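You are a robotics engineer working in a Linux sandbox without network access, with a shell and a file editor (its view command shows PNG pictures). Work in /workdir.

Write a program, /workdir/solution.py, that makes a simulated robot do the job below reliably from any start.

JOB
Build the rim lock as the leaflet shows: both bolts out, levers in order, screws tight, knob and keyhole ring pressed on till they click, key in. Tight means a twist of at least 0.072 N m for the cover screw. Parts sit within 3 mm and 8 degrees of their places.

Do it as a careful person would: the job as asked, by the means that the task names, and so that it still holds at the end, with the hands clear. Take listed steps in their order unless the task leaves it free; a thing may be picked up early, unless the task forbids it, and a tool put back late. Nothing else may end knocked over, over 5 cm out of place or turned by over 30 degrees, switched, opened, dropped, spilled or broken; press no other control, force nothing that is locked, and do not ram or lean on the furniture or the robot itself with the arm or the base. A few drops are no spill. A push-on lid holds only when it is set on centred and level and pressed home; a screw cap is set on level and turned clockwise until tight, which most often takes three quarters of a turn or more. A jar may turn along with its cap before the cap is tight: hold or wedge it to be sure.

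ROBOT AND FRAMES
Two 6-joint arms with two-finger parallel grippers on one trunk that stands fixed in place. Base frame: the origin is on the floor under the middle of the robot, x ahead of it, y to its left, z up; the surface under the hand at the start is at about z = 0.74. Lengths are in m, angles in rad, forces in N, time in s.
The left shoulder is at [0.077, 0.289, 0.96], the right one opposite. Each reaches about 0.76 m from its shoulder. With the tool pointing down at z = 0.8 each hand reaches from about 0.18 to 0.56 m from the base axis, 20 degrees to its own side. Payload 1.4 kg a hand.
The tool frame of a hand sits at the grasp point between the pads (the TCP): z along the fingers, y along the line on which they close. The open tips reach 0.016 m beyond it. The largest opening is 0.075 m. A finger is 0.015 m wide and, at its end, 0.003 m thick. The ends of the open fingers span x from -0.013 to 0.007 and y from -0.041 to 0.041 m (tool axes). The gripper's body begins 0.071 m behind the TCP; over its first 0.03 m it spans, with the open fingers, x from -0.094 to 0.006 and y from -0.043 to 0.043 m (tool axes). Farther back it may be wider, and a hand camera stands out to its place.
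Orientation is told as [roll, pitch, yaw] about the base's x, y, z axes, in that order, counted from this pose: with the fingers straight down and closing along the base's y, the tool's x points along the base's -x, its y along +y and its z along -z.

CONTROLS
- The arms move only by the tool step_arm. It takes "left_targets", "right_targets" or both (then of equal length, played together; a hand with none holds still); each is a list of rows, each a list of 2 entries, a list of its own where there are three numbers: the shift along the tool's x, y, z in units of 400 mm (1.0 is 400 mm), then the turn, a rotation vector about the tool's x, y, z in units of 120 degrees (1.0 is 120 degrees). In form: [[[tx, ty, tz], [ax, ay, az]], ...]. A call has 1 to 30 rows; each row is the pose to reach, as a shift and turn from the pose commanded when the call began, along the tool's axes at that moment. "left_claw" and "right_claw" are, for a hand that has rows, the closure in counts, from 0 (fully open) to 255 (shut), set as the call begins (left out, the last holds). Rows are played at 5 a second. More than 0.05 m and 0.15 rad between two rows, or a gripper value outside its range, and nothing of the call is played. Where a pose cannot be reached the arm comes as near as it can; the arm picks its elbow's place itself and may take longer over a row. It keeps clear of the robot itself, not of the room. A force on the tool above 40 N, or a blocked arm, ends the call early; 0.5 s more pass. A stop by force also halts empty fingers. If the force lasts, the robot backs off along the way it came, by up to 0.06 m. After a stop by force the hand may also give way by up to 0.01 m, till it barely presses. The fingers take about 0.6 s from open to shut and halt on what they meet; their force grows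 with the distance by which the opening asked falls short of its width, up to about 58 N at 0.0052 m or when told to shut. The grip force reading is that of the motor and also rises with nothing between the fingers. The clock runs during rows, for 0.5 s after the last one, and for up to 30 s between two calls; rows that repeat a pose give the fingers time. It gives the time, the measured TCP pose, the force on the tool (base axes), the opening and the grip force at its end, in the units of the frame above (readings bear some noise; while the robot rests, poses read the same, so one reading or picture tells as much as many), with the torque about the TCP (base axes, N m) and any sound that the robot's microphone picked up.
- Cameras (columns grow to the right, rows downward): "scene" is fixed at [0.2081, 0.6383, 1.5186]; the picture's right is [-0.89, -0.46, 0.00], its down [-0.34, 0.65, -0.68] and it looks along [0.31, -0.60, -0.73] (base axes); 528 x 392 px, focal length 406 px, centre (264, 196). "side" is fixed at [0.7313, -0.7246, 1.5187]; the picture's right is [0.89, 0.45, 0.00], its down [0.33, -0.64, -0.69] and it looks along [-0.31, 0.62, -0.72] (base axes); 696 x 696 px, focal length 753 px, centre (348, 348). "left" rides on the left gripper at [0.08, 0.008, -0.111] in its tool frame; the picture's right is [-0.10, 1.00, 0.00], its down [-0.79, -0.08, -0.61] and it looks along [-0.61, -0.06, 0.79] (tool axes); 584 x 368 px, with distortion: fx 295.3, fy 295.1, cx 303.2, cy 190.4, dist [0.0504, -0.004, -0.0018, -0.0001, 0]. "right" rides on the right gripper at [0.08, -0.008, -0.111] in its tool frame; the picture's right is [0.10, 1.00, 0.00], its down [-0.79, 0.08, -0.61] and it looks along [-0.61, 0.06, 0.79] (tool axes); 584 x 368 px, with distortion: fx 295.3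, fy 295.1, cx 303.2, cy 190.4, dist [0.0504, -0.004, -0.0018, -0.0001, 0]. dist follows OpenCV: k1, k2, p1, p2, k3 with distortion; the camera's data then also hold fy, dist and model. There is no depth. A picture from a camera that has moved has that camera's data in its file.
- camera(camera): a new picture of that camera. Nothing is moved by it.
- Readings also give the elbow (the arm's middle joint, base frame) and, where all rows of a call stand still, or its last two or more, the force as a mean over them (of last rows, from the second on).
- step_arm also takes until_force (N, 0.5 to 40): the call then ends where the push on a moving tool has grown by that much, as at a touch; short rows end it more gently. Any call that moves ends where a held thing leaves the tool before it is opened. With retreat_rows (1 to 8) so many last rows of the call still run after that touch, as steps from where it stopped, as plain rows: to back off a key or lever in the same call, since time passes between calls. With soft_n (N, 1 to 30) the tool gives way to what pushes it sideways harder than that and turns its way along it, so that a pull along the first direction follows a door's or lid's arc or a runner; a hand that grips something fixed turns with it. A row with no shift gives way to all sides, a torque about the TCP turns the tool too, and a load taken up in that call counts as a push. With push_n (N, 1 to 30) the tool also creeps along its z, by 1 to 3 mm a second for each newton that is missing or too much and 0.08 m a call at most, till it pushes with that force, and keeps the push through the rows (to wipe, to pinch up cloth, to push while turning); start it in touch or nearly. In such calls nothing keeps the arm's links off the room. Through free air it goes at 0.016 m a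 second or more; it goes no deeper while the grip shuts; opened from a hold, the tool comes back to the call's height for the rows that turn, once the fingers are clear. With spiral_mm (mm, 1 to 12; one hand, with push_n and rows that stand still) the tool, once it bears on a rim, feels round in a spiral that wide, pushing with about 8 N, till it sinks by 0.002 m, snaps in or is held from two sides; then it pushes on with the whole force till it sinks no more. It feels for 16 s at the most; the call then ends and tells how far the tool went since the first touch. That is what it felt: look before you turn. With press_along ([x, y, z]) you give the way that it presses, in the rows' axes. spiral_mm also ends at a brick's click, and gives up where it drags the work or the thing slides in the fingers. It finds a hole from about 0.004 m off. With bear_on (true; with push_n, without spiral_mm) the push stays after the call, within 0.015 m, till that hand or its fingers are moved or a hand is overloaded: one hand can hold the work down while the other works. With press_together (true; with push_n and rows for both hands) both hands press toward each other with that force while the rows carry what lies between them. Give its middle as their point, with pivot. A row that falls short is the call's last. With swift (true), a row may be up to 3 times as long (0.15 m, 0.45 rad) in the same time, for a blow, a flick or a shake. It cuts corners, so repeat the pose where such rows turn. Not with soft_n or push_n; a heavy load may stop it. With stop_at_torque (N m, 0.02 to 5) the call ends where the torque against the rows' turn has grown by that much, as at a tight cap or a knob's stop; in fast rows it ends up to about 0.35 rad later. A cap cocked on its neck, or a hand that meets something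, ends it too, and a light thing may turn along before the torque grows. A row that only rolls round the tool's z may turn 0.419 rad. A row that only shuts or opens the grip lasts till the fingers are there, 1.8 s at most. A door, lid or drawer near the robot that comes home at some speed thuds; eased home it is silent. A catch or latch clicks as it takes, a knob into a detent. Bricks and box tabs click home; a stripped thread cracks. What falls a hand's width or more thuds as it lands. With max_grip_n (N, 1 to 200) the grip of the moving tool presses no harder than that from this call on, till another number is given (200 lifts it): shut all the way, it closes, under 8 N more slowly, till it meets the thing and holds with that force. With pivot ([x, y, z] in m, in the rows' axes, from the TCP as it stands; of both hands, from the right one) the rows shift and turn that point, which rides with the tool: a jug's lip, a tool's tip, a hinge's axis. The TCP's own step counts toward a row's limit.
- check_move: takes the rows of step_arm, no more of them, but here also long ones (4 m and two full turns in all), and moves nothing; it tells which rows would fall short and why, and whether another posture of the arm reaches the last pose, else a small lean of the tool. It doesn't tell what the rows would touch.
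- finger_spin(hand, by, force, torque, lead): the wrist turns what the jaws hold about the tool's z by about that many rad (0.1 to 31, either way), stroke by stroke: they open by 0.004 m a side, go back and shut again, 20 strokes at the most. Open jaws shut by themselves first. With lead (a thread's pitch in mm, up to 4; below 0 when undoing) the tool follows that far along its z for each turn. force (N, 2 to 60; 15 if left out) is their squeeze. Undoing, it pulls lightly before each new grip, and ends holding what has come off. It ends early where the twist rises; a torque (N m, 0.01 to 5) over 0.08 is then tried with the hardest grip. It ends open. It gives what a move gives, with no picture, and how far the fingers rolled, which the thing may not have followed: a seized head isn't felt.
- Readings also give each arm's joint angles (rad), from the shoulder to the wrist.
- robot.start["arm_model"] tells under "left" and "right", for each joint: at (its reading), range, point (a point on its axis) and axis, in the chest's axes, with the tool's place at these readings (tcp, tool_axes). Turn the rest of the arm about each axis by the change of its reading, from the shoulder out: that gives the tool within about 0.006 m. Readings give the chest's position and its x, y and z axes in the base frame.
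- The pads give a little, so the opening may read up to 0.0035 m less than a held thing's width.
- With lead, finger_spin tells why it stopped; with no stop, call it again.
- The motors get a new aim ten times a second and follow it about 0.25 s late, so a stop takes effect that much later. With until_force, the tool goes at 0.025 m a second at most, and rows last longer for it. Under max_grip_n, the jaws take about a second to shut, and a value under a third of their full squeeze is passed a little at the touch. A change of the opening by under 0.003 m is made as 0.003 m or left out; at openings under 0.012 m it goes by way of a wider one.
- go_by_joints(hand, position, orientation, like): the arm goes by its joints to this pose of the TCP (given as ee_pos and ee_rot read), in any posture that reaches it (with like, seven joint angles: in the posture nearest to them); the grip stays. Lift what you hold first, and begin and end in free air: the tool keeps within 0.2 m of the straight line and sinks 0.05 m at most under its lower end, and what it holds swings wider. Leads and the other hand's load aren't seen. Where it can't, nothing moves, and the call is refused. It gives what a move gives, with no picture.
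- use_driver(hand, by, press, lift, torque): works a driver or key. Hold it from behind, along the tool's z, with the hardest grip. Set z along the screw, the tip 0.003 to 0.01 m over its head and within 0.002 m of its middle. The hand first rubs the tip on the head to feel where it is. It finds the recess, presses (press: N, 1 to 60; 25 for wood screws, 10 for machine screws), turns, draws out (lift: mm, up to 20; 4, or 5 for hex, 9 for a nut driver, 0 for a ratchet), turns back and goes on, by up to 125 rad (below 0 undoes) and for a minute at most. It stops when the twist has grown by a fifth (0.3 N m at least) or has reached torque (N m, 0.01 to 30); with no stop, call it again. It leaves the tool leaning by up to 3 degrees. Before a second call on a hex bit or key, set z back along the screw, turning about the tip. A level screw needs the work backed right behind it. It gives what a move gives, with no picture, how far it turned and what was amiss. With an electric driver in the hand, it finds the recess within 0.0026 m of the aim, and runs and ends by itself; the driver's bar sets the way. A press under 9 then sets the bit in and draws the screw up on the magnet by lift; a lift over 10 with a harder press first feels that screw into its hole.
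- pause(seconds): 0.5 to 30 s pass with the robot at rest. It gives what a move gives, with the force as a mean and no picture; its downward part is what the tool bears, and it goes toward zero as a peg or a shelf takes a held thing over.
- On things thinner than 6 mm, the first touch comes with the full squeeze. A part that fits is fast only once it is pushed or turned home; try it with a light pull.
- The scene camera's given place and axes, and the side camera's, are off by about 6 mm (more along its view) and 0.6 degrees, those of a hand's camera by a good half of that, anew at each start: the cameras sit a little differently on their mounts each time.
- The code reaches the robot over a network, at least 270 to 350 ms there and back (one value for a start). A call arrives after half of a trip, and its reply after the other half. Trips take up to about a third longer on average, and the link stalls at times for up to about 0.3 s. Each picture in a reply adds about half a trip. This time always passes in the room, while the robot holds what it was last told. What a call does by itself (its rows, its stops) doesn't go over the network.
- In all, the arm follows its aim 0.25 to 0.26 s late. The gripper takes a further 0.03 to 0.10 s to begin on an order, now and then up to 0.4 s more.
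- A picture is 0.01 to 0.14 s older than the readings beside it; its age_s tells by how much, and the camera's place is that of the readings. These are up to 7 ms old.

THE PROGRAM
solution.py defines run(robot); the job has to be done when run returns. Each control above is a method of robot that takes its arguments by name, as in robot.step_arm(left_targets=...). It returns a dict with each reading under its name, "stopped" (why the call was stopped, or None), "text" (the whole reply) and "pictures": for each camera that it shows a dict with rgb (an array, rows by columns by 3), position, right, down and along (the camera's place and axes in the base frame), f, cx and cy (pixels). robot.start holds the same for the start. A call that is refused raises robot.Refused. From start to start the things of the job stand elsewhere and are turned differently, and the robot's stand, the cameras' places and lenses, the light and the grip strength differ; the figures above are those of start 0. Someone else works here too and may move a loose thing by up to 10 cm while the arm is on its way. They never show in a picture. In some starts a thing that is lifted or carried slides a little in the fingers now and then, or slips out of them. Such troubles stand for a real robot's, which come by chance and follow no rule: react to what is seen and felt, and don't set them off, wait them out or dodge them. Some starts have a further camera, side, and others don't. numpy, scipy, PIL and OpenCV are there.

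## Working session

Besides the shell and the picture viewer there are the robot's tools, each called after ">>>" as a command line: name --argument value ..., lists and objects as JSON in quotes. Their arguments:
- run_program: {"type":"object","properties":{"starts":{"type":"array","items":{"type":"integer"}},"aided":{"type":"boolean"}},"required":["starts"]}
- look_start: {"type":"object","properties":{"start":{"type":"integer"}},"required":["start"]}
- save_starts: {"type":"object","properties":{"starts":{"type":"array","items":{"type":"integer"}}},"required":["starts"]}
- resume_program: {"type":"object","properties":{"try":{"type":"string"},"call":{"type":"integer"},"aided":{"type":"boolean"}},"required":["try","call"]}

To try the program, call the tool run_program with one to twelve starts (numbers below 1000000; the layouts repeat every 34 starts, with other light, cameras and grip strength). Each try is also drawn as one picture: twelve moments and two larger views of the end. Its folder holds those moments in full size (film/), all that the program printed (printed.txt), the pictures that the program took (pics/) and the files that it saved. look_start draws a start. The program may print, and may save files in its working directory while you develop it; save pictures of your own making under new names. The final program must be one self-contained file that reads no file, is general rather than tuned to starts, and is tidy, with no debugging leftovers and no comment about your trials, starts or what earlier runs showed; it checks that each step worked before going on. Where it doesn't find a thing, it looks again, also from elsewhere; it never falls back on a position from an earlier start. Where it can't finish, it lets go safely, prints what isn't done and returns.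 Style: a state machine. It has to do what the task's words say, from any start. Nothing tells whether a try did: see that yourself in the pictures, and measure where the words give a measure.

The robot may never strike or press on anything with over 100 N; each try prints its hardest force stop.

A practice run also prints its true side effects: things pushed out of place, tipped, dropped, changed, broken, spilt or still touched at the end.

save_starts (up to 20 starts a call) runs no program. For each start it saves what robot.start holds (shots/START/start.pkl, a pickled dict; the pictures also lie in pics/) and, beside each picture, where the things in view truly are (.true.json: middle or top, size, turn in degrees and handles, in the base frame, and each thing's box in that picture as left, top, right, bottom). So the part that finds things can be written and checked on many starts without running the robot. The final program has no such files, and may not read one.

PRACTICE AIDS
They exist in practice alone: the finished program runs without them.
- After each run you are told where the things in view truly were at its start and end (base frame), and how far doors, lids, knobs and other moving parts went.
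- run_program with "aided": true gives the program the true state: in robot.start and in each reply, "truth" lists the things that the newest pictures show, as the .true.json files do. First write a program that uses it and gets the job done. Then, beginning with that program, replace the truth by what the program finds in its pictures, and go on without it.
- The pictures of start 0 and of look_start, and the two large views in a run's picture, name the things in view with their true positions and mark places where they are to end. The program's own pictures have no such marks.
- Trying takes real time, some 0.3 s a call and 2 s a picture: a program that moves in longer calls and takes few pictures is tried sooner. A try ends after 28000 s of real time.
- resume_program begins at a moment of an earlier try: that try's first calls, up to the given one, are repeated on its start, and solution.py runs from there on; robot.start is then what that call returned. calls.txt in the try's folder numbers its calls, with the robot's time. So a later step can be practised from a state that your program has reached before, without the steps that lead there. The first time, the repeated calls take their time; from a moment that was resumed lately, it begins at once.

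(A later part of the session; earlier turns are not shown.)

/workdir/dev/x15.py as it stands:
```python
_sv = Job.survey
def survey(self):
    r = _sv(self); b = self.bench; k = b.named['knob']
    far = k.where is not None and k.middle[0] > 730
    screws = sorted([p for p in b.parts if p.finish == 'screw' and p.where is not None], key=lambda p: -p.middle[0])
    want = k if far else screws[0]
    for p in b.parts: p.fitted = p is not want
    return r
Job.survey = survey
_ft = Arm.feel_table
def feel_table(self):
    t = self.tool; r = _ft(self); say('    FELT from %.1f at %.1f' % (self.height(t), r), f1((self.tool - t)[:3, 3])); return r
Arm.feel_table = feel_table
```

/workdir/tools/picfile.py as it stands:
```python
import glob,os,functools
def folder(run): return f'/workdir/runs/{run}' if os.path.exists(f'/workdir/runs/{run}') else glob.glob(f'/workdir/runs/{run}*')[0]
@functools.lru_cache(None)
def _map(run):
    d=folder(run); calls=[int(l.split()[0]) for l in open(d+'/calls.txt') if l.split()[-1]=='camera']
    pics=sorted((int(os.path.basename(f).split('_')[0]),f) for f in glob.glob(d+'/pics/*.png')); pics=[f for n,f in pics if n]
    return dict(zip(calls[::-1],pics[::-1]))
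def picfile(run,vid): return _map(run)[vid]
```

```bash
cd /workdir && cat src/g_parts.py && cat dev/wrap.py
```

```text
# ---------------------------------------------------------------- the parts and how to hold them

PAD = np.array([(x, 0, z) for z in np.arange(16, -12, -0.25) for x in np.arange(-27, 5.6, 0.25)
                if x >= -5.2 - (16 - z) * 0.8])
TILTS = steps(60, 7.5)
ASIDE = np.arange(-45, 1, 7.5)    # at these tilts the camera sees a rod in the fingers from its side
SPINS = [flat(0, 0, 0, yaw) for yaw in range(0, 360, 15)]


@dataclass
class Grip:
    tool: np.ndarray    # the tool's pose in the part's frame
    width: float
    slack: float        # how much wider than that the fingers come to it
    cost: float
    final: bool         # the part can be put home in this grip


def pinches(point, across, width, beyond, cost=0.0, final=True, down=-Z, tilts=TILTS, leans=(0,), slack=8.0):
    """Grips that close along `across` on a point, with the fingertips that far beyond it."""
    grips = []
    for tilt in tilts:
        r = turn(Y, tilt)
        depths = PAD @ r[2]
        spot = PAD[np.abs(depths - depths.max() + beyond) < 0.2].mean(0)
        for y, lean in itertools.product((across, -across), leans):
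            axes = np.c_[np.cross(y, down), y, down] @ turn(X, lean)
            grips.append(Grip(pose(point - axes @ r @ spot, axes @ r), width, slack,
                              cost + (lean / 12) ** 2, final and not lean))
    return grips


def round_about(point, width, beyond, yaws, cost=0.0, tilts=TILTS):
    return [grip for yaw in yaws for grip in pinches(point, turn(Z, yaw) @ X, width, beyond, cost, tilts=tilts)]


def any_way(point, across, width, beyond, cost=1.0, down=-Z, thin=False):
    """Grips from all sides on a line through a part. They only serve to carry it.

    A leaning hand has to go deeper for both fingers to meet the edges of a thin part.
    """
    return [grip for quarter in range(4) for lean in np.array([-1, 0, 1]) * (12 if thin else 15)
            for grip in pinches(point, across, width, beyond + thin * abs(lean) * width / 115, cost, False,
                                turn(across, 90 * quarter) @ down, steps(45, 15), [lean])]


def askew(point, width, beyond, down):
    """Grips on a lying rod that bring it round as the fingers close."""
    return [grip for skew in (-40, -20, 20, 40)
            for grip in pinches(point, turn(down, skew) @ X, width, beyond, 1.5 + (skew / 25) ** 2, False, down,
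                                steps(45, 15), (-15, 0, 15), 10 + abs(skew) / 4)]


def lying(shape, rotation=np.eye(3), height=0.0):
    """The pose in which a shape, so turned, rests with its middle over the origin."""
    corners = np.vstack(shape.corners) @ rotation.T
    low, high = corners.min(0), corners.max(0)
    return pose((*-(low + high)[:2] / 2, height - low[2]), rotation)


@dataclass(eq=False)
class Thing:
    """Something on the bench, and how to know it in a picture."""
    name: str
    shape: Shape
    colour: str
    rests: list = None          # poses in which it may lie, the likeliest first
    mark: Shape = None          # the piece of it that has the colour, if not all
    ground: str = "table"       # what is seen round that piece; None for anything else
    cue: str = "shade"          # what shows its edges best against the table
    rock: float = 0.0           # mm and degrees by which it may lie off its resting pose
    twins: list = None          # turns that leave it as it was
    where: np.ndarray = None
    tumbled: bool = False       # it lies in none of its resting poses

    def __post_init__(self):
        self.rests = self.rests or [lying(self.shape)]
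        self.twins = np.array(self.twins or [pose()])

    @property
    def middle(self):
        return apply(self.where, self.shape.centre)

    @property
    def looseness(self):
        """The spread of its pose, in base axes, about a fair guess of where it lies."""
        return sigmas((5, 5, self.rock or 0.3), (self.rock or 0.2, self.rock or 0.2, 8))

    @property
    def least_score(self):
        """The share of its edges that has to show for it to count as seen."""
        return {"steel": 0.12 + self.shape.radius / 400, "brass": 0.35, "any": 0.45}.get(self.colour, 0.28)

    def nearest_rest(self, where):
        """The resting pose that is nearest to a fitted one."""
        rest, twin = min(itertools.product(self.rests, self.twins), key=lambda pair: np.linalg.norm(
            (pair[0][2] - (where @ pair[1])[2] + (0, 0, 0, TABLE)) * (50, 50, 50, 1)))
        turned = (where @ twin)[:3, :3] @ rest[:3, :3].T
        place = flat(0, 0, TABLE, heading(turned[:2, 0] + turned[1::-1, 1] * (1, -1))) @ rest @ inv(twin)
        return shifted(place, (apply(where, self.shape.centre) - apply(place, self.shape.centre)) * (1, 1, 0))

    def rests_at(self, where, within):
        """Tells whether a pose is within about so many mm of a resting one."""
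        shift, angle = self.apart(where, self.nearest_rest(where))
        return shift < within + self.rock and angle < within * (2 + 40 / self.shape.radius) + self.rock

    def at_rest(self, where):
        return where if self.rock or self.tumbled else self.nearest_rest(where)

    def lay(self, where, within):
        """Takes it to lie at a pose, or in the nearest resting pose if that is within so many mm."""
        self.tumbled = not self.rests_at(where, within)
        self.where = self.at_rest(where)

    def is_round(self, where):
        return len(self.twins) >= len(SPINS) and abs(where[2, 2]) > 0.9

    def apart(self, a, b):
        """By how many mm and degrees two poses of it differ."""
        shift = np.linalg.norm(twist_between(a, b, self.shape.centre)[:3])
        if len(self.twins) >= len(SPINS):
            cosine = a[:3, 2] @ b[:3, 2]
            return shift, np.degrees(np.arccos(min(1.0, abs(cosine) if self.shape in (SPRING, RING) else cosine)))
        return shift, min(angle_between(a @ twin, b) for twin in self.twins)


@dataclass(eq=False)
class Part(Thing):
    """A piece of the lock, and how it goes in."""
    home: np.ndarray = None     # its pose in the case's frame
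    entry: float = 0.0          # how far above its home it begins to be guided
    drop: float = 0.0           # how far above its home the fingers may stop
    enough: float = 2.5         # up to this far above its home it may be let go
    proud: float = 2.2          # up to this far above its home it counts as being in, if not yet fast
    play: float = 1.0           # by what factor it may seem to lie farther off its home than other parts
    weight: float = 0.2
    slides: bool = False        # nothing holds it in its place along its x
    tip: tuple = (0, 0, 0)      # the point of it that has the least room going in
    grips: list = None
    tows: list = ()             # grips in which it may turn, so that it is only drawn along the bench
    finish: str = None          # "screw" or "press", if it has to be made fast
    failed_grips: list = field(default_factory=list)
    found_at: list = field(default_factory=list)
    last_seen: np.ndarray = field(default_factory=lambda: flat(400, 0, TABLE + 100))
    fast: bool = False
    fitted: bool = False

    def is_in(self, home):
        """Tells whether it has gone into its place, whether or not it has been made fast."""
        x, y, z = twist_between(home, self.where, self.shape.centre)[:3]
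        return max(np.hypot(x, y) / 2.4, -z / 2.5, z - self.proud + 1, self.apart(home, self.where)[1] / 6.5) < self.play

    def shunned(self, tools):
        """An extra cost on the grips that are like one that has failed."""
        return sum(1.5 * np.exp(((tools[:, :3, :3] * t[:3, :3]).sum((1, 2)) - 3) * 4) for t in self.failed_grips)


def fixtures():
    return (Thing("case", CASE, "dark", [pose()], mark=Shape(box(-75, 75, -56, 56, 8, RIM)), ground="warm"),
            Thing("lever rack", RACK, "warm"), Thing("spindle stand", STAND, "warm"),
            Thing("screwdriver", DRIVER, "any", [lying(DRIVER, turn(Y, 92))], ground=None, twins=SPINS))


def works():
    """The parts that go into the case, in the leaflet's order."""
    yield Part("deadbolt", DEADBOLT, "brass", home=pose((*PIVOT, FLOOR)), entry=19, weight=1.45, slides=True, tip=(30, 0, 0),
               grips=pinches((78, 0, 9), Y, 24, 3) + pinches((101, 0, 10), Y, 24, 2, 1)
               + pinches((88.5, 0, 10), X, 36.1, 4, 0.3) + any_way((80, 0, 8), Y, 24, 3)
               + any_way((80, 0, 8), Z, 16, 3, down=Y) + any_way((35, 0, 1.5), Y, 20, 2, 2))
    tail = Shape(Prism(arc(0, 0, 9.5, 98, 262) + [(31, -13.8), (31, 10), (20.3, 12.3)], 0, 3))
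    flat_grips = (pinches((42, 0, 1.5), Y, 28, 2.0) + pinches((42, 0, 1.5), Y, 28, 1.3, 0.5)
                  + pinches((12.4, 0, 1.5), X, 43.8, 1.3, 4, False, slack=4.5)
                  + pinches((60, 0, 1.5), X, 8, 1.3, 9, False, slack=4.5)
                  + any_way((42, 0, 1.5), Y, 28, 2, 2, thin=True) + any_way((55, 0, 1.5), Y, 28, 1.5, 2, thin=True)
                  + any_way((0, 0, 1.5), Y, 19.2, 1.5, 2, thin=True) + any_way((20, 0, 1.5), Z, 3, 0.5, 2, Y))
    for k, colour in enumerate(("red", "yellow", "green", "blue", "white")):
        yield Part(f"{colour} lever", LEVER, colour, [lying(LEVER, height=14), lying(LEVER)], tail, None,
                   home=pose((*PIVOT, 15 + 3 * k)), entry=16 - 3 * k, drop=0.3, enough=min(4, 14.4 - 3 * k), weight=0.4,
                   grips=flat_grips)
    yield Part("latch", LATCH, "brass", home=pose((-55.5, LATCH_LINE, FLOOR)), entry=19, weight=0.85, slides=True, tip=(85, 0, 0),
               grips=pinches((66, 0, 1.8), Y, 10, 1.8, 0.8) + pinches((127.5, 7, 11), X, 34, 2.5, 0.5)
               + any_way((119, 0, 8), Y, 20, 3, 0.5) + any_way((119, 0, 8), Z, 16, 3, down=Y)
               + any_way((85, 0, 1.8), Y, 10, 1.8))
    yield Part("follower", FOLLOWER, "brass", home=flat(*HUB, FLOOR, -90), entry=9, enough=1,
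               grips=round_about((0, 0, 15.3), 17.8, 2.7, range(0, 180, 15), 0.4)
               + round_about((0, 0, 13), 17.8, 4, range(60, 121, 15)) + any_way((0, 0, 9), Y, 17.8, 3)
               + any_way((0, 0, 9), Z, 18, 3, down=Y) + any_way((23, 0, 9.5), Y, 7, 2.5, 2))
    yield Part("spring", SPRING, "steel", [lying(SPRING, turn(Y, 90), 0.4)], cue="tint",
               twins=[spin @ pose(r=turn(X, flip)) for spin in SPINS[::2] for flip in (0, 180)],
               home=pose((40.5, LATCH_LINE, 21.5), turn(Y, 90)), entry=12.5, drop=2, enough=4.5, proud=5.7, play=2.2,
               grips=pinches((0, 0, 0), Y, 12, 2.5, down=X) + pinches((0, 0, 0), Y, 12, 2.5, 0.7, down=X, slack=4.5)
               + any_way((0, 0, 9.5), Y, 12, 3) + pinches((0, 0, 0), Z, 27, 3.5, 2, False, down=X))


def trim():
    """The cover and what goes onto it, in the leaflet's order."""
    yield Part("cover", COVER, "dark", [lying(COVER, height=8)], rock=12, home=pose((0, 0, RIM)), entry=4.3,
               enough=2, weight=2.9, tip=(-46, 0, 0),
               grips=[grip for off in steps(75, 15) for grip in round_about((*HUB, 9), 23.8, 5, [22 + off], (off / 35) ** 2)])
    level = turn(X, 79.5) @ -Z
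    by_head = (pinches((0, 0, 15.9), X, 8.8, 3.5, tilts=[0]) + pinches((0, 0, 15.9), X, 8.8, 4, 1, down=level)
               + pinches((0, 0, 15.9), X, 8.8, 3.2, 1.2, False, level, leans=steps(20, 10))
               + askew((0, 0, 15.9), 8.8, 3.2, level)
               + pinches((0, 0, 8.9), np.cross(level, X), 17.8, 2.4, 3, False, level, steps(45, 15), (-15, 0, 15)))
    for name, hole in zip(("first", "second"), SCREW_HOLES):
        yield Part(f"{name} screw", SCREW, "steel", [lying(SCREW, turn(X, -79.5))], cue="tint", twins=SPINS,
                   home=pose((*hole, LID - 14)), entry=14, drop=6, enough=9.2, proud=9.5, grips=by_head, finish="screw")
    upright = [grip for tilt in (*ASIDE, 7.5) for cost in [(tilt / 30) ** 2 + (tilt > 0) / 2]
               for grip in pinches((0, 0, 32), X, 8, 7, cost, tilts=[tilt])
               + round_about((0, 0, 43), 7.7, 8, range(15, 90, 15), cost + 2.5, [tilt])]
    yield Part("spindle", SPINDLE, "steel", twins=SPINS[::6], home=flat(*HUB, FLOOR), entry=33.5, drop=11, enough=13.5,
               grips=upright + pinches((0, 0, 49), X, 7.7, 3.5, 4, down=Y) + any_way((0, 0, 20), X, 8, 3.5)
               + any_way((0, 0, 47), X, 7.7, 3.5))
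    yield Part("rose", ROSE, "brass", twins=SPINS, home=pose((*HUB, LID)), entry=11.5, enough=4, weight=0.45,
               grips=pinches((0, 0, 1.2), X, 46, 1.2) + pinches((0, 0, 1.2), X, 46, 3, 1, False, Z)
               + pinches((0, 0, 1.2), X, 46, 3, 2, False, Y))
    yield Part("keyhole ring", RING, "brass", twins=SPINS + [spin @ pose(9 * Z, turn(X, 180)) for spin in SPINS],
               home=pose((*RING_SEAT, LID)), entry=4.2, proud=3.5, finish="press",
               grips=pinches((0, 0, 6.3), X, 32, 3.2) + pinches((0, 0, 4.5), X, 32, 3, 1, False, Y))
    slanting = [grip for slope, width in ((30, 45.2), (45, 41.3), (60, 36.9)) for grip in pinches(
        (0, 0, 32.3), turn(Y, slope) @ X, width, 8, slope / 30 - 5, False, turn(Y, slope) @ -Z, steps(75, 7.5))]
    yield Part("knob", KNOB, "white", twins=SPINS, home=pose((*HUB, 45.5)), entry=20.5, enough=15, proud=16, weight=1.4,
               finish="press", grips=pinches((0, 0, 32.3), X, 48.8, 10) + any_way((0, 0, 32.3), X, 48.8, 8)
               + any_way((0, 0, 8), X, 22.4, 4), tows=slanting)
    level = turn(X, 97) @ -Z
    yield Part("key", KEY, "steel", [lying(KEY, turn(X, -97))], cue="tint", home=pose((*KEYHOLE, FLOOR)), entry=26, enough=9,
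               grips=pinches((0, 0, 76), Y, 3.6, 13, tilts=ASIDE) + pinches((0, 0, 73.5), X, 32, 7, 3, tilts=ASIDE)
               + pinches((0, 0, 76), Y, 3.6, 13, 5) + pinches((0, 0, 73.5), X, 32, 7, 8)
               + pinches((0, 0, 38), X, 6, 4, 0, False, level, leans=steps(30, 10))
               + pinches((0, 0, 26), X, 6, 4, 1, False, level, leans=steps(30, 10))
               + askew((0, 0, 38), 6, 4, level) + any_way((0, 0, 38), X, 6, 3, 1.5) + any_way((0, 0, 38), Y, 6, 3, 1.5))


# ================================================================ development wrapper
import zlib, pickle, time, io, os, traceback
VERBOSE = False; _T0 = time.time()
_TRIM = __import__('ctypes').CDLL('libc.so.6').malloc_trim
class Tap:
    def __init__(s, robot, calls=0): s.r, s.start, s.calls, s.t, s.last = robot, robot.start, calls, 0.0, None
    def __getattr__(s, name):
        def call(**kw):
            _TRIM(0); out = getattr(s.r, name)(**kw); s.calls += 1; s.t = out.get('time', s.t); s.last = out
            odd = [l for l in out.get('text', '').split('\n') if l and not l.startswith(('left_', 'right_', 'chest', 'time', 'stops so far', 'left joints allow', 'right joints allow'))]
            if odd and name != 'camera': say('   <%s %s> %s' % (name, {k: v for k, v in kw.items() if 'targets' not in k and k != 'press_along'}, ' | '.join(odd)[:500]), {k: out[k] for k in out if 'sound' in k})
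            return out
        return call
_LOG = open('log.txt', 'w'); _EV = open('events.pkl', 'wb'); _TAP = [None]; _JOB = [None]; _N = [0]
def say(*a):
    t = _TAP[0]; print('%4d %6.1f' % (t.calls, t.t), *a, file=_LOG, flush=True)
def f1(v): return '[' + ' '.join('%.1f' % x for x in v) + ']'
def tw(t): return f1(t[:3]) + f1(np.degrees(t[3:]))
def _name(shape): return next((k for k, v in globals().items() if v is shape), None)
def _rec(v): return dict(vid=v.vid, origin=getattr(v, 'origin', None), picture=dict(v.picture, rgb=None), camera=v.camera, side=v.arm.side, opening=v.opening, mount=v.arm.mount, reading=v.reading)
def _vid(v):
    pickle.dump(('view', _rec(v)), _EV); return v.vid
_look = Arm.look
def look(self):
    v = _look(self); v.vid, v.opening = _TAP[0].calls, self.opening; return v
Arm.look = look
_scene = lambda d: {t.name: w for t, w in d.items()}
_add, _examine, _convincing, _suspects = Hunt.add, Hunt.examine, Hunt.convincing, Hunt.suspects
def add(self, view, before=None):
    pickle.dump(('add', self.part.name, _vid(view), before and _vid(before), before and _scene(before.scene), {t.name: t.where for t in self.bench.things}, _TAP[0].calls), _EV); _EV.flush()
    self.views = getattr(self, 'views', []) + [view.vid]
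    return _add(self, view, before)
def examine(self, spot):
    say('   EXAMINE', f1(spot)); self.fits = []; n = len(self.finds); r = _examine(self, spot)
    pickle.dump(('examine', self.part.name, list(getattr(self, 'views', [])), spot, self.part.where, self.fits, _TAP[0].calls), _EV); _EV.flush()
    say('   fits', ' '.join('%.2f' % s for s, _ in self.fits), 'views', getattr(self, 'views', [])[-8:], '->', r, [('%.2f' % w, f1(apply(p, self.part.shape.centre)), np.round(p[2, :3], 2).tolist()) for w, p in self.finds[n:]]); return r
_hfit = Hunt.fit
def hfit(self, views, guess):
    r = _hfit(self, views, guess); self.fits.append(r); return r
def convincing(self, score, agreement):
    say('   CONVINCING', self.part.name, 'score %.2f agreement %.2f' % (score, agreement)); return _convincing(self, score, agreement)
def suspects(self):
    r = _suspects(self); say('   suspects', *[f1(s[:2]) for s in r[:6]], 'last', f1(self.last)); return r
Hunt.add, Hunt.examine, Hunt.convincing, Hunt.suspects, Hunt.fit = add, examine, convincing, suspects, hfit
_step = Job.step
def step(self, state):
    def traced():
        try: return state()
        except Exception as e:
            say('SETBACK', state.__name__, self.part and self.part.name, repr(e) if isinstance(e, Setback) else traceback.format_exc()); raise
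    traced.__name__ = state.__name__
    return _step(self, traced)
Job.step = step
_press = Arm.press
def press(self):
    t = self.tool; _press(self); say('    pressed', self.clicked, tw(twist_between(t, self.tool, 10 * Z)))
Arm.press = press
_tp = Arm.try_play
def try_play(self, aims, **k):
    r = _tp(self, aims, **k); F = np.array(self.reply[self.side + '_wrist_force'])
    if np.linalg.norm(F) > 12: say('      force', f1(F))
    return r
Arm.try_play = try_play
def _fit(kind, views, shape, others, guess, found, score):
    ids = [_vid(v) for v in views]
    pickle.dump(('fit', kind, ids, _name(shape), [(_name(s), w) for s, w in others], guess, found, score, _TAP[0].calls), _EV); _EV.flush()
    say('   %s v%s %s score %.2f moved %s' % (kind, ids, _name(shape), score, tw(twist_between(guess, found, shape.centre))))
_track = track
def track(match, guess, *a, **k):
    s, f = _track(match, guess, *a, **k); _fit('track', match.views, match.shape, match.others, guess, f, s); return s, f
_ease = Arm.ease
def ease(self, target, *onward, **k):
    _ease(self, target, *onward, **k); say('      ease', 'onward' * bool(onward), tw(twist_between((target, *onward)[-1], self.tool, TIPS)))
Arm.ease = ease
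_land = Arm.land
def land(self, target, *a):
    c = _TAP[0].calls; _land(self, target, *a); say('    landed in', _TAP[0].calls - c, tw(twist_between(target, self.tool, 16 * Z)))
Arm.land = land
_tap, _push, _feel, _line = Hold.tap, Hold.push, Hold.feel_in, Hold.line_up
def tap(self, home, spot, rim, swing):
    r = _tap(self, home, spot, rim, swing); say('     tap', f1(spot), 'rim %.1f swing %.1f' % (rim, swing), '->', f1(r)); return r
def push(self, home, start):
    r = _push(self, home, start); say('     push ->', f1(r)); return r
def feel_in(self, home):
    c = _TAP[0].calls; r = _feel(self, home); say('    FEEL', self.part.name, r, 'calls', _TAP[0].calls - c, tw(twist_between(home, self.where, self.part.tip))); return r
def line_up(self, home):
    c = _TAP[0].calls; _line(self, home); say('    lined up in', _TAP[0].calls - c, f1(self.offset(home) @ home[:3, :3]))
Hold.tap, Hold.push, Hold.feel_in, Hold.line_up = tap, push, feel_in, line_up
_travel = Arm.travel
def travel(self, target):
    t = _TAP[0].t; _travel(self, target); say('    travel %s %.1f s' % (self.side, _TAP[0].t - t), tw(twist_between(target, self.tool, (0, 0, 0))))
Arm.travel = travel
_so = Arm.set_opening
def set_opening(self, width, *a):
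    t = self.tool; _so(self, width, *a); say('    opening %s %.1f -> %.1f' % (self.side, width, self.opening), 'tool went', f1((self.tool - t)[:3, 3]))
Arm.set_opening = set_opening
_cb = colour_balance
def colour_balance(rgb): return np.ones(3, np.float32) if rgb is None else _cb(rgb)
KEEP = ('where', 'tumbled', 'fitted', 'failed_grips', 'fast', 'last_seen', 'found_at')
def snapshot(job, state):
    b = job.bench; things = b.things
    d = dict(start=dict(_TAP[0].start), state=state.__name__, part=job.part and job.part.name, calls=_TAP[0].calls,
             arms=[{k: v for k, v in vars(a).items() if k not in ('robot', 'linkage', 'reply', 'ground')} for a in b.arms],
             things={t.name: {k: getattr(t, k) for k in KEEP if hasattr(t, k)} for t in things},
             bench={k: v for k, v in vars(b).items() if k in ('rounds',)}, clutter=b.clutter and vars(b.clutter))
    if d['clutter'] and not os.path.exists('clutter.pkl'): pickle.dump({k: v if k in ('low', 'edge') else np.clip(v, 0, 40).astype(np.int8) for k, v in d['clutter'].items()}, open('clutter.pkl', 'wb'))
    d['clutter'] = bool(d['clutter']); d['job'] = dict(uncovered=job.uncovered, setbacks=job.setbacks)
    d['refs'] = {k: [dict(_rec(v), scene=_scene(v.scene)) for v in getattr(b, k)] for k in ('bench_views', 'lock_views')}
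    d['start']['pictures'] = {k: dict(p, rgb=None) for k, p in d['start']['pictures'].items()}
    grip = lambda g: g and vars(g); side = lambda a: a and b.arms.index(a)
    if job.plan: p = job.plan; d['plan'] = (p.cost, side(p.arm), grip(p.grip), p.stop, side(p.taker), grip(p.taker_grip), p.drag)
    if job.hold: h = job.hold; d['hold'] = (side(h.arm), grip(h.grip), {k: v for k, v in vars(h).items() if k not in ('bench', 'arm', 'part', 'grip')})
    os.makedirs('snap', exist_ok=True); pickle.dump(d, open('snap/%d.pkl' % d['calls'], 'wb'))
    if d['state'] == 'fasten': pickle.dump(d, open('snap/%d.fasten' % d['calls'], 'wb'))
def restore(d, tap):
    tap.start, tap.calls = d['start'], d['calls']; job = Job(tap); b = job.bench
    for a, v in zip(b.arms, d['arms']): vars(a).update(v)
    for t in b.things: vars(t).update({k: v for k, v in d["things"].get(t.name, {}).items() if k != 'last_seen' or np.shape(v) == (4, 4)})
    vars(b).update(d['bench'])
    if d['clutter']: b.clutter = Clutter.__new__(Clutter); vars(b.clutter).update({'edge': (130, 0), **d['clutter']})
    for a in b.arms:
        if b.clutter: a.ground = b
    vars(job).update(d.get('job', {}))
    for k, recs in d.get('refs', {}).items():
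        for r in recs:
            v = View(dict(r['picture'], rgb=cv2.imdecode(r['jpg'], 1)), r['camera']); v.arm = next(a for a in b.arms if a.side == r['side'])
            v.balance = v.arm.balance; v.vid, v.origin, v.opening, v.reading, v.shapes = r['vid'], r['origin'], r['opening'], r['reading'], hand_shapes(r['opening'])
            v.hand = [(s, inv(v.arm.mount) @ w) for s, w in v.shapes]; v.scene = {t: r["scene"].get(t.name) for t in b.things}; getattr(b, k).append(v)
    b.views = list(b.bench_views)
    job.part = d['part'] and b.named[d['part']]
    grip = lambda g: g and Grip(**{'slack': 8.0, **g}); arm = lambda k: None if k is None else b.arms[k]
    if 'plan' in d: p = d['plan']; job.plan = Plan(p[0], arm(p[1]), grip(p[2]), p[3], arm(p[4]), grip(p[5]), *p[6:])
    if 'hold' in d:
        h = job.hold = Hold.__new__(Hold); h.bench, h.arm, h.part, h.grip = b, arm(d['hold'][0]), job.part, grip(d['hold'][1]); vars(h).update(d['hold'][2])
    return job, getattr(job, d['state'])
def run(robot):
    tap = _TAP[0] = Tap(robot); Tap.Refused = robot.Refused; t0 = time.time()
    if RESUME: job, state = restore(pickle.loads(zlib.decompress(__import__('base64').b85decode(RESUME))), tap)
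    else: job = Job(tap); state = job.survey
    _JOB[0] = job
    if START_STATE: state = getattr(job, START_STATE)
    while state:
        snapshot(job, state); name = state.__name__
        if STOP(job, name): break
        say('==', name, job.part and job.part.name, '(real %.0f s, cpu %.0f s, %d MB)' % (time.time() - t0, time.process_time(), __import__('resource').getrusage(0).ru_maxrss // 1024))
        try:
            state = job.step(state) if hasattr(job, 'step') else state()
        except Exception as e:
            say(traceback.format_exc()); print('EXC', name, job.part and job.part.name, repr(e)); break
        if name == 'choose' and job.plan and job.plan.arm:
            p = job.plan; tilt = lambda T: '%.0f°' % np.degrees(np.arccos(-T[2, 2]))
            say('   plan', p.arm.side, 'cost %.1f' % p.cost, 'width', p.grip.width, 'at', f1(job.part.middle), 'tilt', tilt(job.part.where @ p.grip.tool), 'drag ' + f1(p.drag) if p.drag is not None else 'handover' if p.taker else 'relay to ' + f1(p.stop[:3, 3]) if p.stop is not None else 'direct')
    print('calls', tap.calls, 'sim %.0f' % tap.t, 'real %.0f' % (time.time() - t0), 'fitted', sum(p.fitted for p in job.bench.parts))
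```

```bash
cd /workdir && export OMP_NUM_THREADS=1 && python3 tools/mk.py --extra dev/x15.py --stop "state=='fit' or time.time()-_T0>1200"
```

```text
164610
```

>>> run_program --starts '[149,157]'

```text
start 149: the program ran to its end; ended at 635 s after 212 calls; force stops 0; side effects: rim screw0 is still touched; picture: runs/055_start149/film.png
truly, at the start (base frame, m): brass deadbolt middle [0.277, 0.306, 0.749], turned -87.0 degrees; red lock lever middle [0.579, 0.174, 0.755], turned -91.0 degrees; yellow lock lever middle [0.405, 0.177, 0.755], turned -91.0 degrees; green lock lever middle [0.637, 0.173, 0.755], turned -91.0 degrees; blue lock lever middle [0.521, 0.175, 0.755], turned -91.0 degrees; white lock lever middle [0.463, 0.176, 0.755], turned -91.0 degrees; bevelled brass bolt middle [0.336, -0.178, 0.748], turned 111.0 degrees; latch spring middle [0.334, 0.023, 0.746], turned 31.0 degrees; brass follower middle [0.57, -0.026, 0.749], turned -59.0 degrees; black lock cover middle [0.508, -0.215, 0.759], turned 73.0 degrees; square spindle middle [0.492, 0.351, 0.771], turned -99.0 degrees; brass knob rose middle [0.293, 0.453, 0.744], turned -115.0 degrees; long bit key middle [0.412, 0.312, 0.743], turned 0.0 degrees; cover screw middle [0.298, 0.085, 0.744], turned 158.0 degrees; white china knob middle [0.636, 0.336, 0.764], turned 168.0 degrees; brass keyhole ring middle [0.419, -0.348, 0.744], turned -150.0 degrees
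truly, at the end (base frame, m): brass deadbolt middle [0.277, 0.306, 0.749], turned -87.0 degrees; red lock lever middle [0.579, 0.174, 0.755], turned -91.0 degrees; yellow lock lever middle [0.405, 0.177, 0.755], turned -91.0 degrees; green lock lever middle [0.637, 0.173, 0.755], turned -91.0 degrees; blue lock lever middle [0.521, 0.175, 0.755], turned -91.0 degrees; white lock lever middle [0.463, 0.176, 0.755], turned -91.0 degrees; bevelled brass bolt middle [0.336, -0.178, 0.748], turned 111.0 degrees; brass follower middle [0.57, -0.026, 0.749], turned -59.0 degrees; black lock cover middle [0.508, -0.215, 0.759], turned 73.0 degrees; square spindle middle [0.492, 0.351, 0.771], turned -99.0 degrees; brass knob rose middle [0.293, 0.453, 0.744], turned -115.0 degrees; long bit key middle [0.412, 0.312, 0.743], turned 0.0 degrees; cover screw middle [0.628, 0.483, 0.787], turned 27.0 degrees; white china knob middle [0.636, 0.336, 0.764], turned 168.0 degrees; brass keyhole ring middle [0.419, -0.348, 0.744], turned -150.0 degrees; screw holder middle [0.495, 0.371, 0.749], turned -99.0 degrees
calls 212 sim 634 real 571 fitted 16

start 157: the program ran to its end; ended at 665 s after 224 calls; force stops 0; side effects: rim knob is still touched; picture: runs/055_start157/film.png
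truly, at the start (base frame, m): brass deadbolt middle [0.569, -0.226, 0.749], turned -91.0 degrees; red lock lever middle [0.469, -0.052, 0.755], turned -92.0 degrees; yellow lock lever middle [0.295, -0.046, 0.755], turned -92.0 degrees; green lock lever middle [0.527, -0.055, 0.755], turned -92.0 degrees; blue lock lever middle [0.411, -0.05, 0.755], turned -92.0 degrees; white lock lever middle [0.353, -0.048, 0.755], turned -92.0 degrees; bevelled brass bolt middle [0.282, -0.229, 0.748], turned 65.0 degrees; latch spring middle [0.239, -0.419, 0.746], turned -17.0 degrees; brass follower middle [0.326, -0.4, 0.749], turned -48.0 degrees; black lock cover middle [0.553, -0.439, 0.761], turned -87.0 degrees; square spindle middle [0.502, 0.115, 0.771], turned -100.0 degrees; brass knob rose middle [0.415, 0.157, 0.744], turned 60.0 degrees; long bit key middle [0.611, 0.161, 0.743], turned 33.0 degrees; cover screw middle [0.485, 0.263, 0.744], turned -131.0 degrees; cover screw middle [0.323, 0.051, 0.744], turned 133.0 degrees; white china knob middle [0.749, 0.062, 0.764], turned 71.0 degrees
truly, at the end (base frame, m): brass deadbolt middle [0.569, -0.226, 0.749], turned -91.0 degrees; red lock lever middle [0.469, -0.052, 0.755], turned -92.0 degrees; yellow lock lever middle [0.295, -0.046, 0.755], turned -92.0 degrees; green lock lever middle [0.527, -0.055, 0.755], turned -92.0 degrees; blue lock lever middle [0.411, -0.05, 0.755], turned -92.0 degrees; white lock lever middle [0.353, -0.048, 0.755], turned -92.0 degrees; bevelled brass bolt middle [0.282, -0.229, 0.748], turned 65.0 degrees; latch spring middle [0.239, -0.419, 0.746], turned -17.0 degrees; brass follower middle [0.326, -0.4, 0.749], turned -48.0 degrees; black lock cover middle [0.553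, -0.439, 0.761], turned -87.0 degrees; square spindle middle [0.502, 0.115, 0.771], turned -100.0 degrees; brass knob rose middle [0.415, 0.157, 0.744], turned 60.0 degrees; long bit key middle [0.611, 0.161, 0.743], turned 33.0 degrees; cover screw middle [0.485, 0.263, 0.744], turned -131.0 degrees; cover screw middle [0.323, 0.051, 0.744], turned 133.0 degrees; white china knob middle [0.667, 0.101, 0.807], turned 73.0 degrees
calls 224 sim 664 real 583 fitted 16
```

```bash
cd /workdir && for s in 149 157; do echo == $s; awk '/== next_part/{f=1} f' runs/055_start$s/log.txt | grep -v "ease" | cut -c1-190 | head -70; done
```

```text
== 149
 191  589.7 == next_part None (real 538 s, cpu 177 s, 313 MB)
 191  589.7 == choose first screw (real 538 s, cpu 177 s, 313 MB)
 191  589.7    plan left cost 3.6 width 8.8 at [660.8 464.9 744.0] tilt 37° direct
 191  589.7 == pick first screw (real 538 s, cpu 177 s, 313 MB)
 193  599.6     travel right 9.9 s [0.2 -0.7 -0.5][-0.1 0.4 0.5]
 194  601.8     opening left 24.3 -> 24.6 tool went [-0.9 -0.4 -0.3]
 195  606.2     travel left 4.4 s [-1.8 1.5 1.5][0.1 0.3 0.1]
 197  607.6    track v[197] SCREW score 0.47 moved [-6.6 -2.3 -1.6][-0.2 0.4 7.2]
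 200  612.7    track v[200] SCREW score 0.49 moved [-2.8 -0.6 -0.8][-0.0 -0.0 -2.0]
 201  616.7     landed in 1 [-1.0 0.9 -2.4][-0.2 0.2 0.0]
 202  617.8     FELT from -2.0 at -4.1 [-1.0 0.0 -2.0]
 204  619.1    track v[204] SCREW score 0.57 moved [-3.6 -0.7 -1.1][0.0 -0.0 -0.9]
 205  623.0     landed in 1 [-1.1 -0.1 -2.1][0.0 0.3 0.1]
 206  626.6     opening left 0.0 -> 8.0 tool went [1.9 -0.1 0.1]
 207  628.3     opening left 0.0 -> 8.0 tool went [0.1 0.0 -0.0]
 209  629.7    track v[209] SCREW score 0.35 moved [-0.5 -0.0 -1.5][-0.1 0.4 -0.0]
 209  629.7    track v[209] SCREW score 0.35 moved [-0.5 -0.0 -1.5][-0.1 0.4 -0.0]
 212  633.8    track v[212] SCREW score 0.41 moved [-0.4 -0.1 -1.6][-0.3 0.7 -0.0]
 212  633.8    track v[212] SCREW score 0.41 moved [-0.4 -0.1 -1.6][-0.3 0.7 -0.0]
== 157
 180  550.3 == next_part None (real 496 s, cpu 163 s, 309 MB)
 180  550.3 == choose knob (real 496 s, cpu 163 s, 309 MB)
 180  550.3    plan left cost 14.3 width 41.3 at [754.6 59.8 764.2] tilt 65° drag [-77.9 45.0 0.0]
 180  550.3 == pick knob (real 499 s, cpu 165 s, 309 MB)
 182  564.0     travel right 13.7 s [1.1 0.1 0.1][0.0 0.0 0.4]
 183  565.9     opening left 56.8 -> 57.0 tool went [-0.2 0.1 -0.1]
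 185  575.2     travel left 9.3 s [-0.7 1.4 0.4][-0.2 0.4 0.2]
 187  576.5    track v[187] KNOB score 0.45 moved [0.8 -2.0 -0.5][0.1 0.2 -0.1]
 190  581.3    track v[190] KNOB score 0.44 moved [-0.1 0.4 -0.3][0.1 0.1 0.1]
 191  585.1     landed in 1 [-1.3 -1.0 -0.2][0.1 0.4 -0.2]
 191  585.1 == tow knob (real 520 s, cpu 166 s, 309 MB)
 192  588.8     opening left 0.0 -> 36.5 tool went [1.5 -1.4 3.1]
 194  595.4     opening left 57.0 -> 57.4 tool went [-1.7 3.1 -4.9]
 195  597.2 == dragged knob (real 531 s, cpu 166 s, 309 MB)
 195  597.2 == find knob (real 531 s, cpu 166 s, 309 MB)
 196  599.1     opening left 75.0 -> 74.6 tool went [-0.7 0.5 0.4]
 197  604.5     travel left 5.4 s [-0.5 -3.7 -0.2][-0.1 0.1 -0.4]
 200  612.5     travel left 6.7 s [1.0 2.1 -2.4][-0.2 0.2 0.6]
 202  613.9    suspects [686.0 92.7] last [677.4 103.2 763.9]
 202  613.9    EXAMINE [686.0 92.7 752.0]
 203  620.6     travel left 6.7 s [-0.7 -2.9 2.9][0.3 0.2 -0.4]
 206  626.9     travel left 5.0 s [1.2 -0.0 3.0][-0.2 -0.2 -0.1]
 208  628.2    CONVINCING knob score 0.68 agreement 1.00
 208  628.2    fits 0.68 0.68 0.68 0.68 0.68 0.19 0.13 0.13 0.68 0.68 0.68 0.68 0.68 0.68 0.68 views [199, 202, 205, 208] -> True [('0.92', '[673.4 100.9 764.5]', [-0.02, -0.04, 1.0])]
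 208  628.2 == choose knob (real 558 s, cpu 171 s, 309 MB)
 208  628.2    plan left cost 4.4 width 48.8 at [673.4 100.9 764.2] tilt 53° direct
 208  628.2 == pick knob (real 558 s, cpu 172 s, 309 MB)
 209  635.3     opening left 64.3 -> 64.5 tool went [0.1 -0.0 -0.1]
 210  640.5     travel left 5.2 s [-0.1 -3.4 3.6][-0.2 -0.3 -0.1]
 212  641.8    track v[212] KNOB score 0.49 moved [1.7 -2.2 -0.2][-0.1 0.2 -0.1]
 215  646.6    track v[215] KNOB score 0.42 moved [-0.1 0.1 0.6][-0.0 0.2 -0.1]
 218  657.1     landed in 3 [-1.3 -1.2 -0.6][-0.1 0.2 -0.2]
 219  659.0     opening left 0.0 -> 47.3 tool went [0.3 0.1 0.6]
 221  660.3    track v[221] KNOB score 0.33 moved [-0.1 0.5 -0.8][0.9 0.0 -0.1]
 221  660.3    track v[221] KNOB score 0.33 moved [-0.1 0.5 -0.8][0.9 0.0 -0.1]
 224  664.3    track v[224] KNOB score 0.34 moved [-0.3 0.6 -1.2][0.8 -0.6 -0.1]
 224  664.3    track v[224] KNOB score 0.34 moved [-0.3 0.6 -1.2][0.8 -0.6 -0.1]
```

```bash
cd /workdir && export OMP_NUM_THREADS=1 && cp -r src bak/src_1150 && python3 tools/mk.py --final && wc -l solution.py && awk 'length>130' solution.py | wc -l && awk '{ if (length>m) m=length } END {print m}' solution.py && grep -n "print(\|open(\|pickle\|import " solution.py && grep -n "#" solution.py | cut -c1-170 && (python3 -m pyflakes solution.py 2>&1 | head)
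```

```text
153047
2954 solution.py
1
131
5:import functools
6:import itertools
7:import re
8:import zlib
9:from dataclasses import dataclass, field
11:import cv2
12:import numpy as np
13:from scipy import ndimage
14:from scipy.spatial import ConvexHull
15:from scipy.spatial.transform import Rotation
2665:            print(f"{state.__name__}: {setback}")
2943:        print("Not done:", ", ".join(part.name for part in self.bench.parts if not part.fitted) or "parking the hands")
26:# ---------------------------------------------------------------- poses
99:# ---------------------------------------------------------------- solid shapes
388:# ---------------------------------------------------------------- the things on the bench
389:# The case's frame has its origin on the table, x toward the bolts and y toward the keyhole.
395:PLATFORM_FRONT, PLATFORM_LEVELS = 170, (770, 858)    # the slab that the arms stand on overhangs the table
396:LEAFLET_FOOT, LEAFLET_SLOPE, LEAFLET_TOP = 560, 0.55, 270    # it leans back, and stands no nearer than that
397:# Sections through a finger, in the tool's frame: z, x from, x to, y from, y to.
470:RING.creases[:, 6:] = np.tile(np.sign(RING.creases[:, 2:3] - 4.5) * Z, 2)    # its walls mirror the dark cover
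475:# ---------------------------------------------------------------- pictures and edge fitting
705:# ---------------------------------------------------------------- finding things by their colours
767:    gloom = np.maximum(-light - 0.25, 0)    # a deep shadow is bluish
838:    if part.cue == "tint":    # it might be the end of something larger
900:# ---------------------------------------------------------------- arm geometry
965:# ---------------------------------------------------------------- one arm
1029:    LAG = np.array([2.5, 3.5, 6.5, 6.5, 2.8, 3.0]) / 1000          # of each joint behind its aim while it turns
1030:    FINAL_LAG = np.array([4.0, 5.3, 2.2, 3.3, 2.8, 3.0]) / 1000    # and when it has come to rest
1062:    # ---- readings and true poses
1101:    # ---- moves
1180:            if look_again and miss[2] < -2.5:    # a finger may be standing on the part
1289:    # ---- pictures
1349:# ---------------------------------------------------------------- the parts and how to hold them
1354:ASIDE = np.arange(-45, 1, 7.5)    # at these tilts the camera sees a rod in the fingers from its side
1360:    tool: np.ndarray    # the tool's pose in the part's frame
1362:    slack: float        # how much wider than that the fingers come to it
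1364:    final: bool         # the part can be put home in this grip
1415:    rests: list = None          # poses in which it may lie, the likeliest first
1416:    mark: Shape = None          # the piece of it that has the colour, if not all
1417:    ground: str = "table"       # what is seen round that piece; None for anything else
1418:    cue: str = "shade"          # what shows its edges best against the table
1419:    rock: float = 0.0           # mm and degrees by which it may lie off its resting pose
1420:    twins: list = None          # turns that leave it as it was
1422:    tumbled: bool = False       # it lies in none of its resting poses
1478:    home: np.ndarray = None     # its pose in the case's frame
1479:    entry: float = 0.0          # how far above its home it begins to be guided
1480:    drop: float = 0.0           # how far above its home the fingers may stop
1481:    enough: float = 2.5         # up to this far above its home it may be let go
1482:    proud: float = 2.2          # up to this far above its home it counts as being in, if not yet fast
1483:    play: float = 1.0           # by what factor it may seem to lie farther off its home than other parts
1485:    slides: bool = False        # nothing holds it in its place along its x
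1486:    tip: tuple = (0, 0, 0)      # the point of it that has the least room going in
1488:    tows: list = ()             # grips in which it may turn, so that it is only drawn along the bench
1489:    finish: str = None          # "screw" or "press", if it has to be made fast
1582:# ---------------------------------------------------------------- calibration against the things on the bench
1666:# ---------------------------------------------------------------- what is known of the bench
1737:    # ---- surveying
1870:            if shape is COVER:    # what it lies on stays behind
1897:# ---------------------------------------------------------------- choosing hands and grips
1979:    # ---- what a pose of the hand costs
2020:    # ---- the ways home
2181:# ---------------------------------------------------------------- a part in a hand
2258:        tool = shifted(tool, sight * (sight @ twist_between(tool, guess, TIPS)[:3]))    # the motors tell the distance better
2266:    # ---- feeling it into its place
2309:            if np.hypot(*at[:2]) > 6.5:    # the hand has skidded, and may have turned the part in the fingers
2334:# ---------------------------------------------------------------- looking for a part that has gone astray
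2364:    # ---- pictures
2371:        table *= (1 - own * (part.colour == "green")) * ~silhouette(view, bench.others(part), 0)    # steel may mirror the table
2394:    # ---- poses
2514:    # ---- searches
2578:# ---------------------------------------------------------------- turning a screw with the fingers
2648:# ---------------------------------------------------------------- the job
2683:    # ---- getting hold of a part
2825:    # ---- putting it in
2894:    # ---- setbacks
python3.13: No module named pyflakes
```

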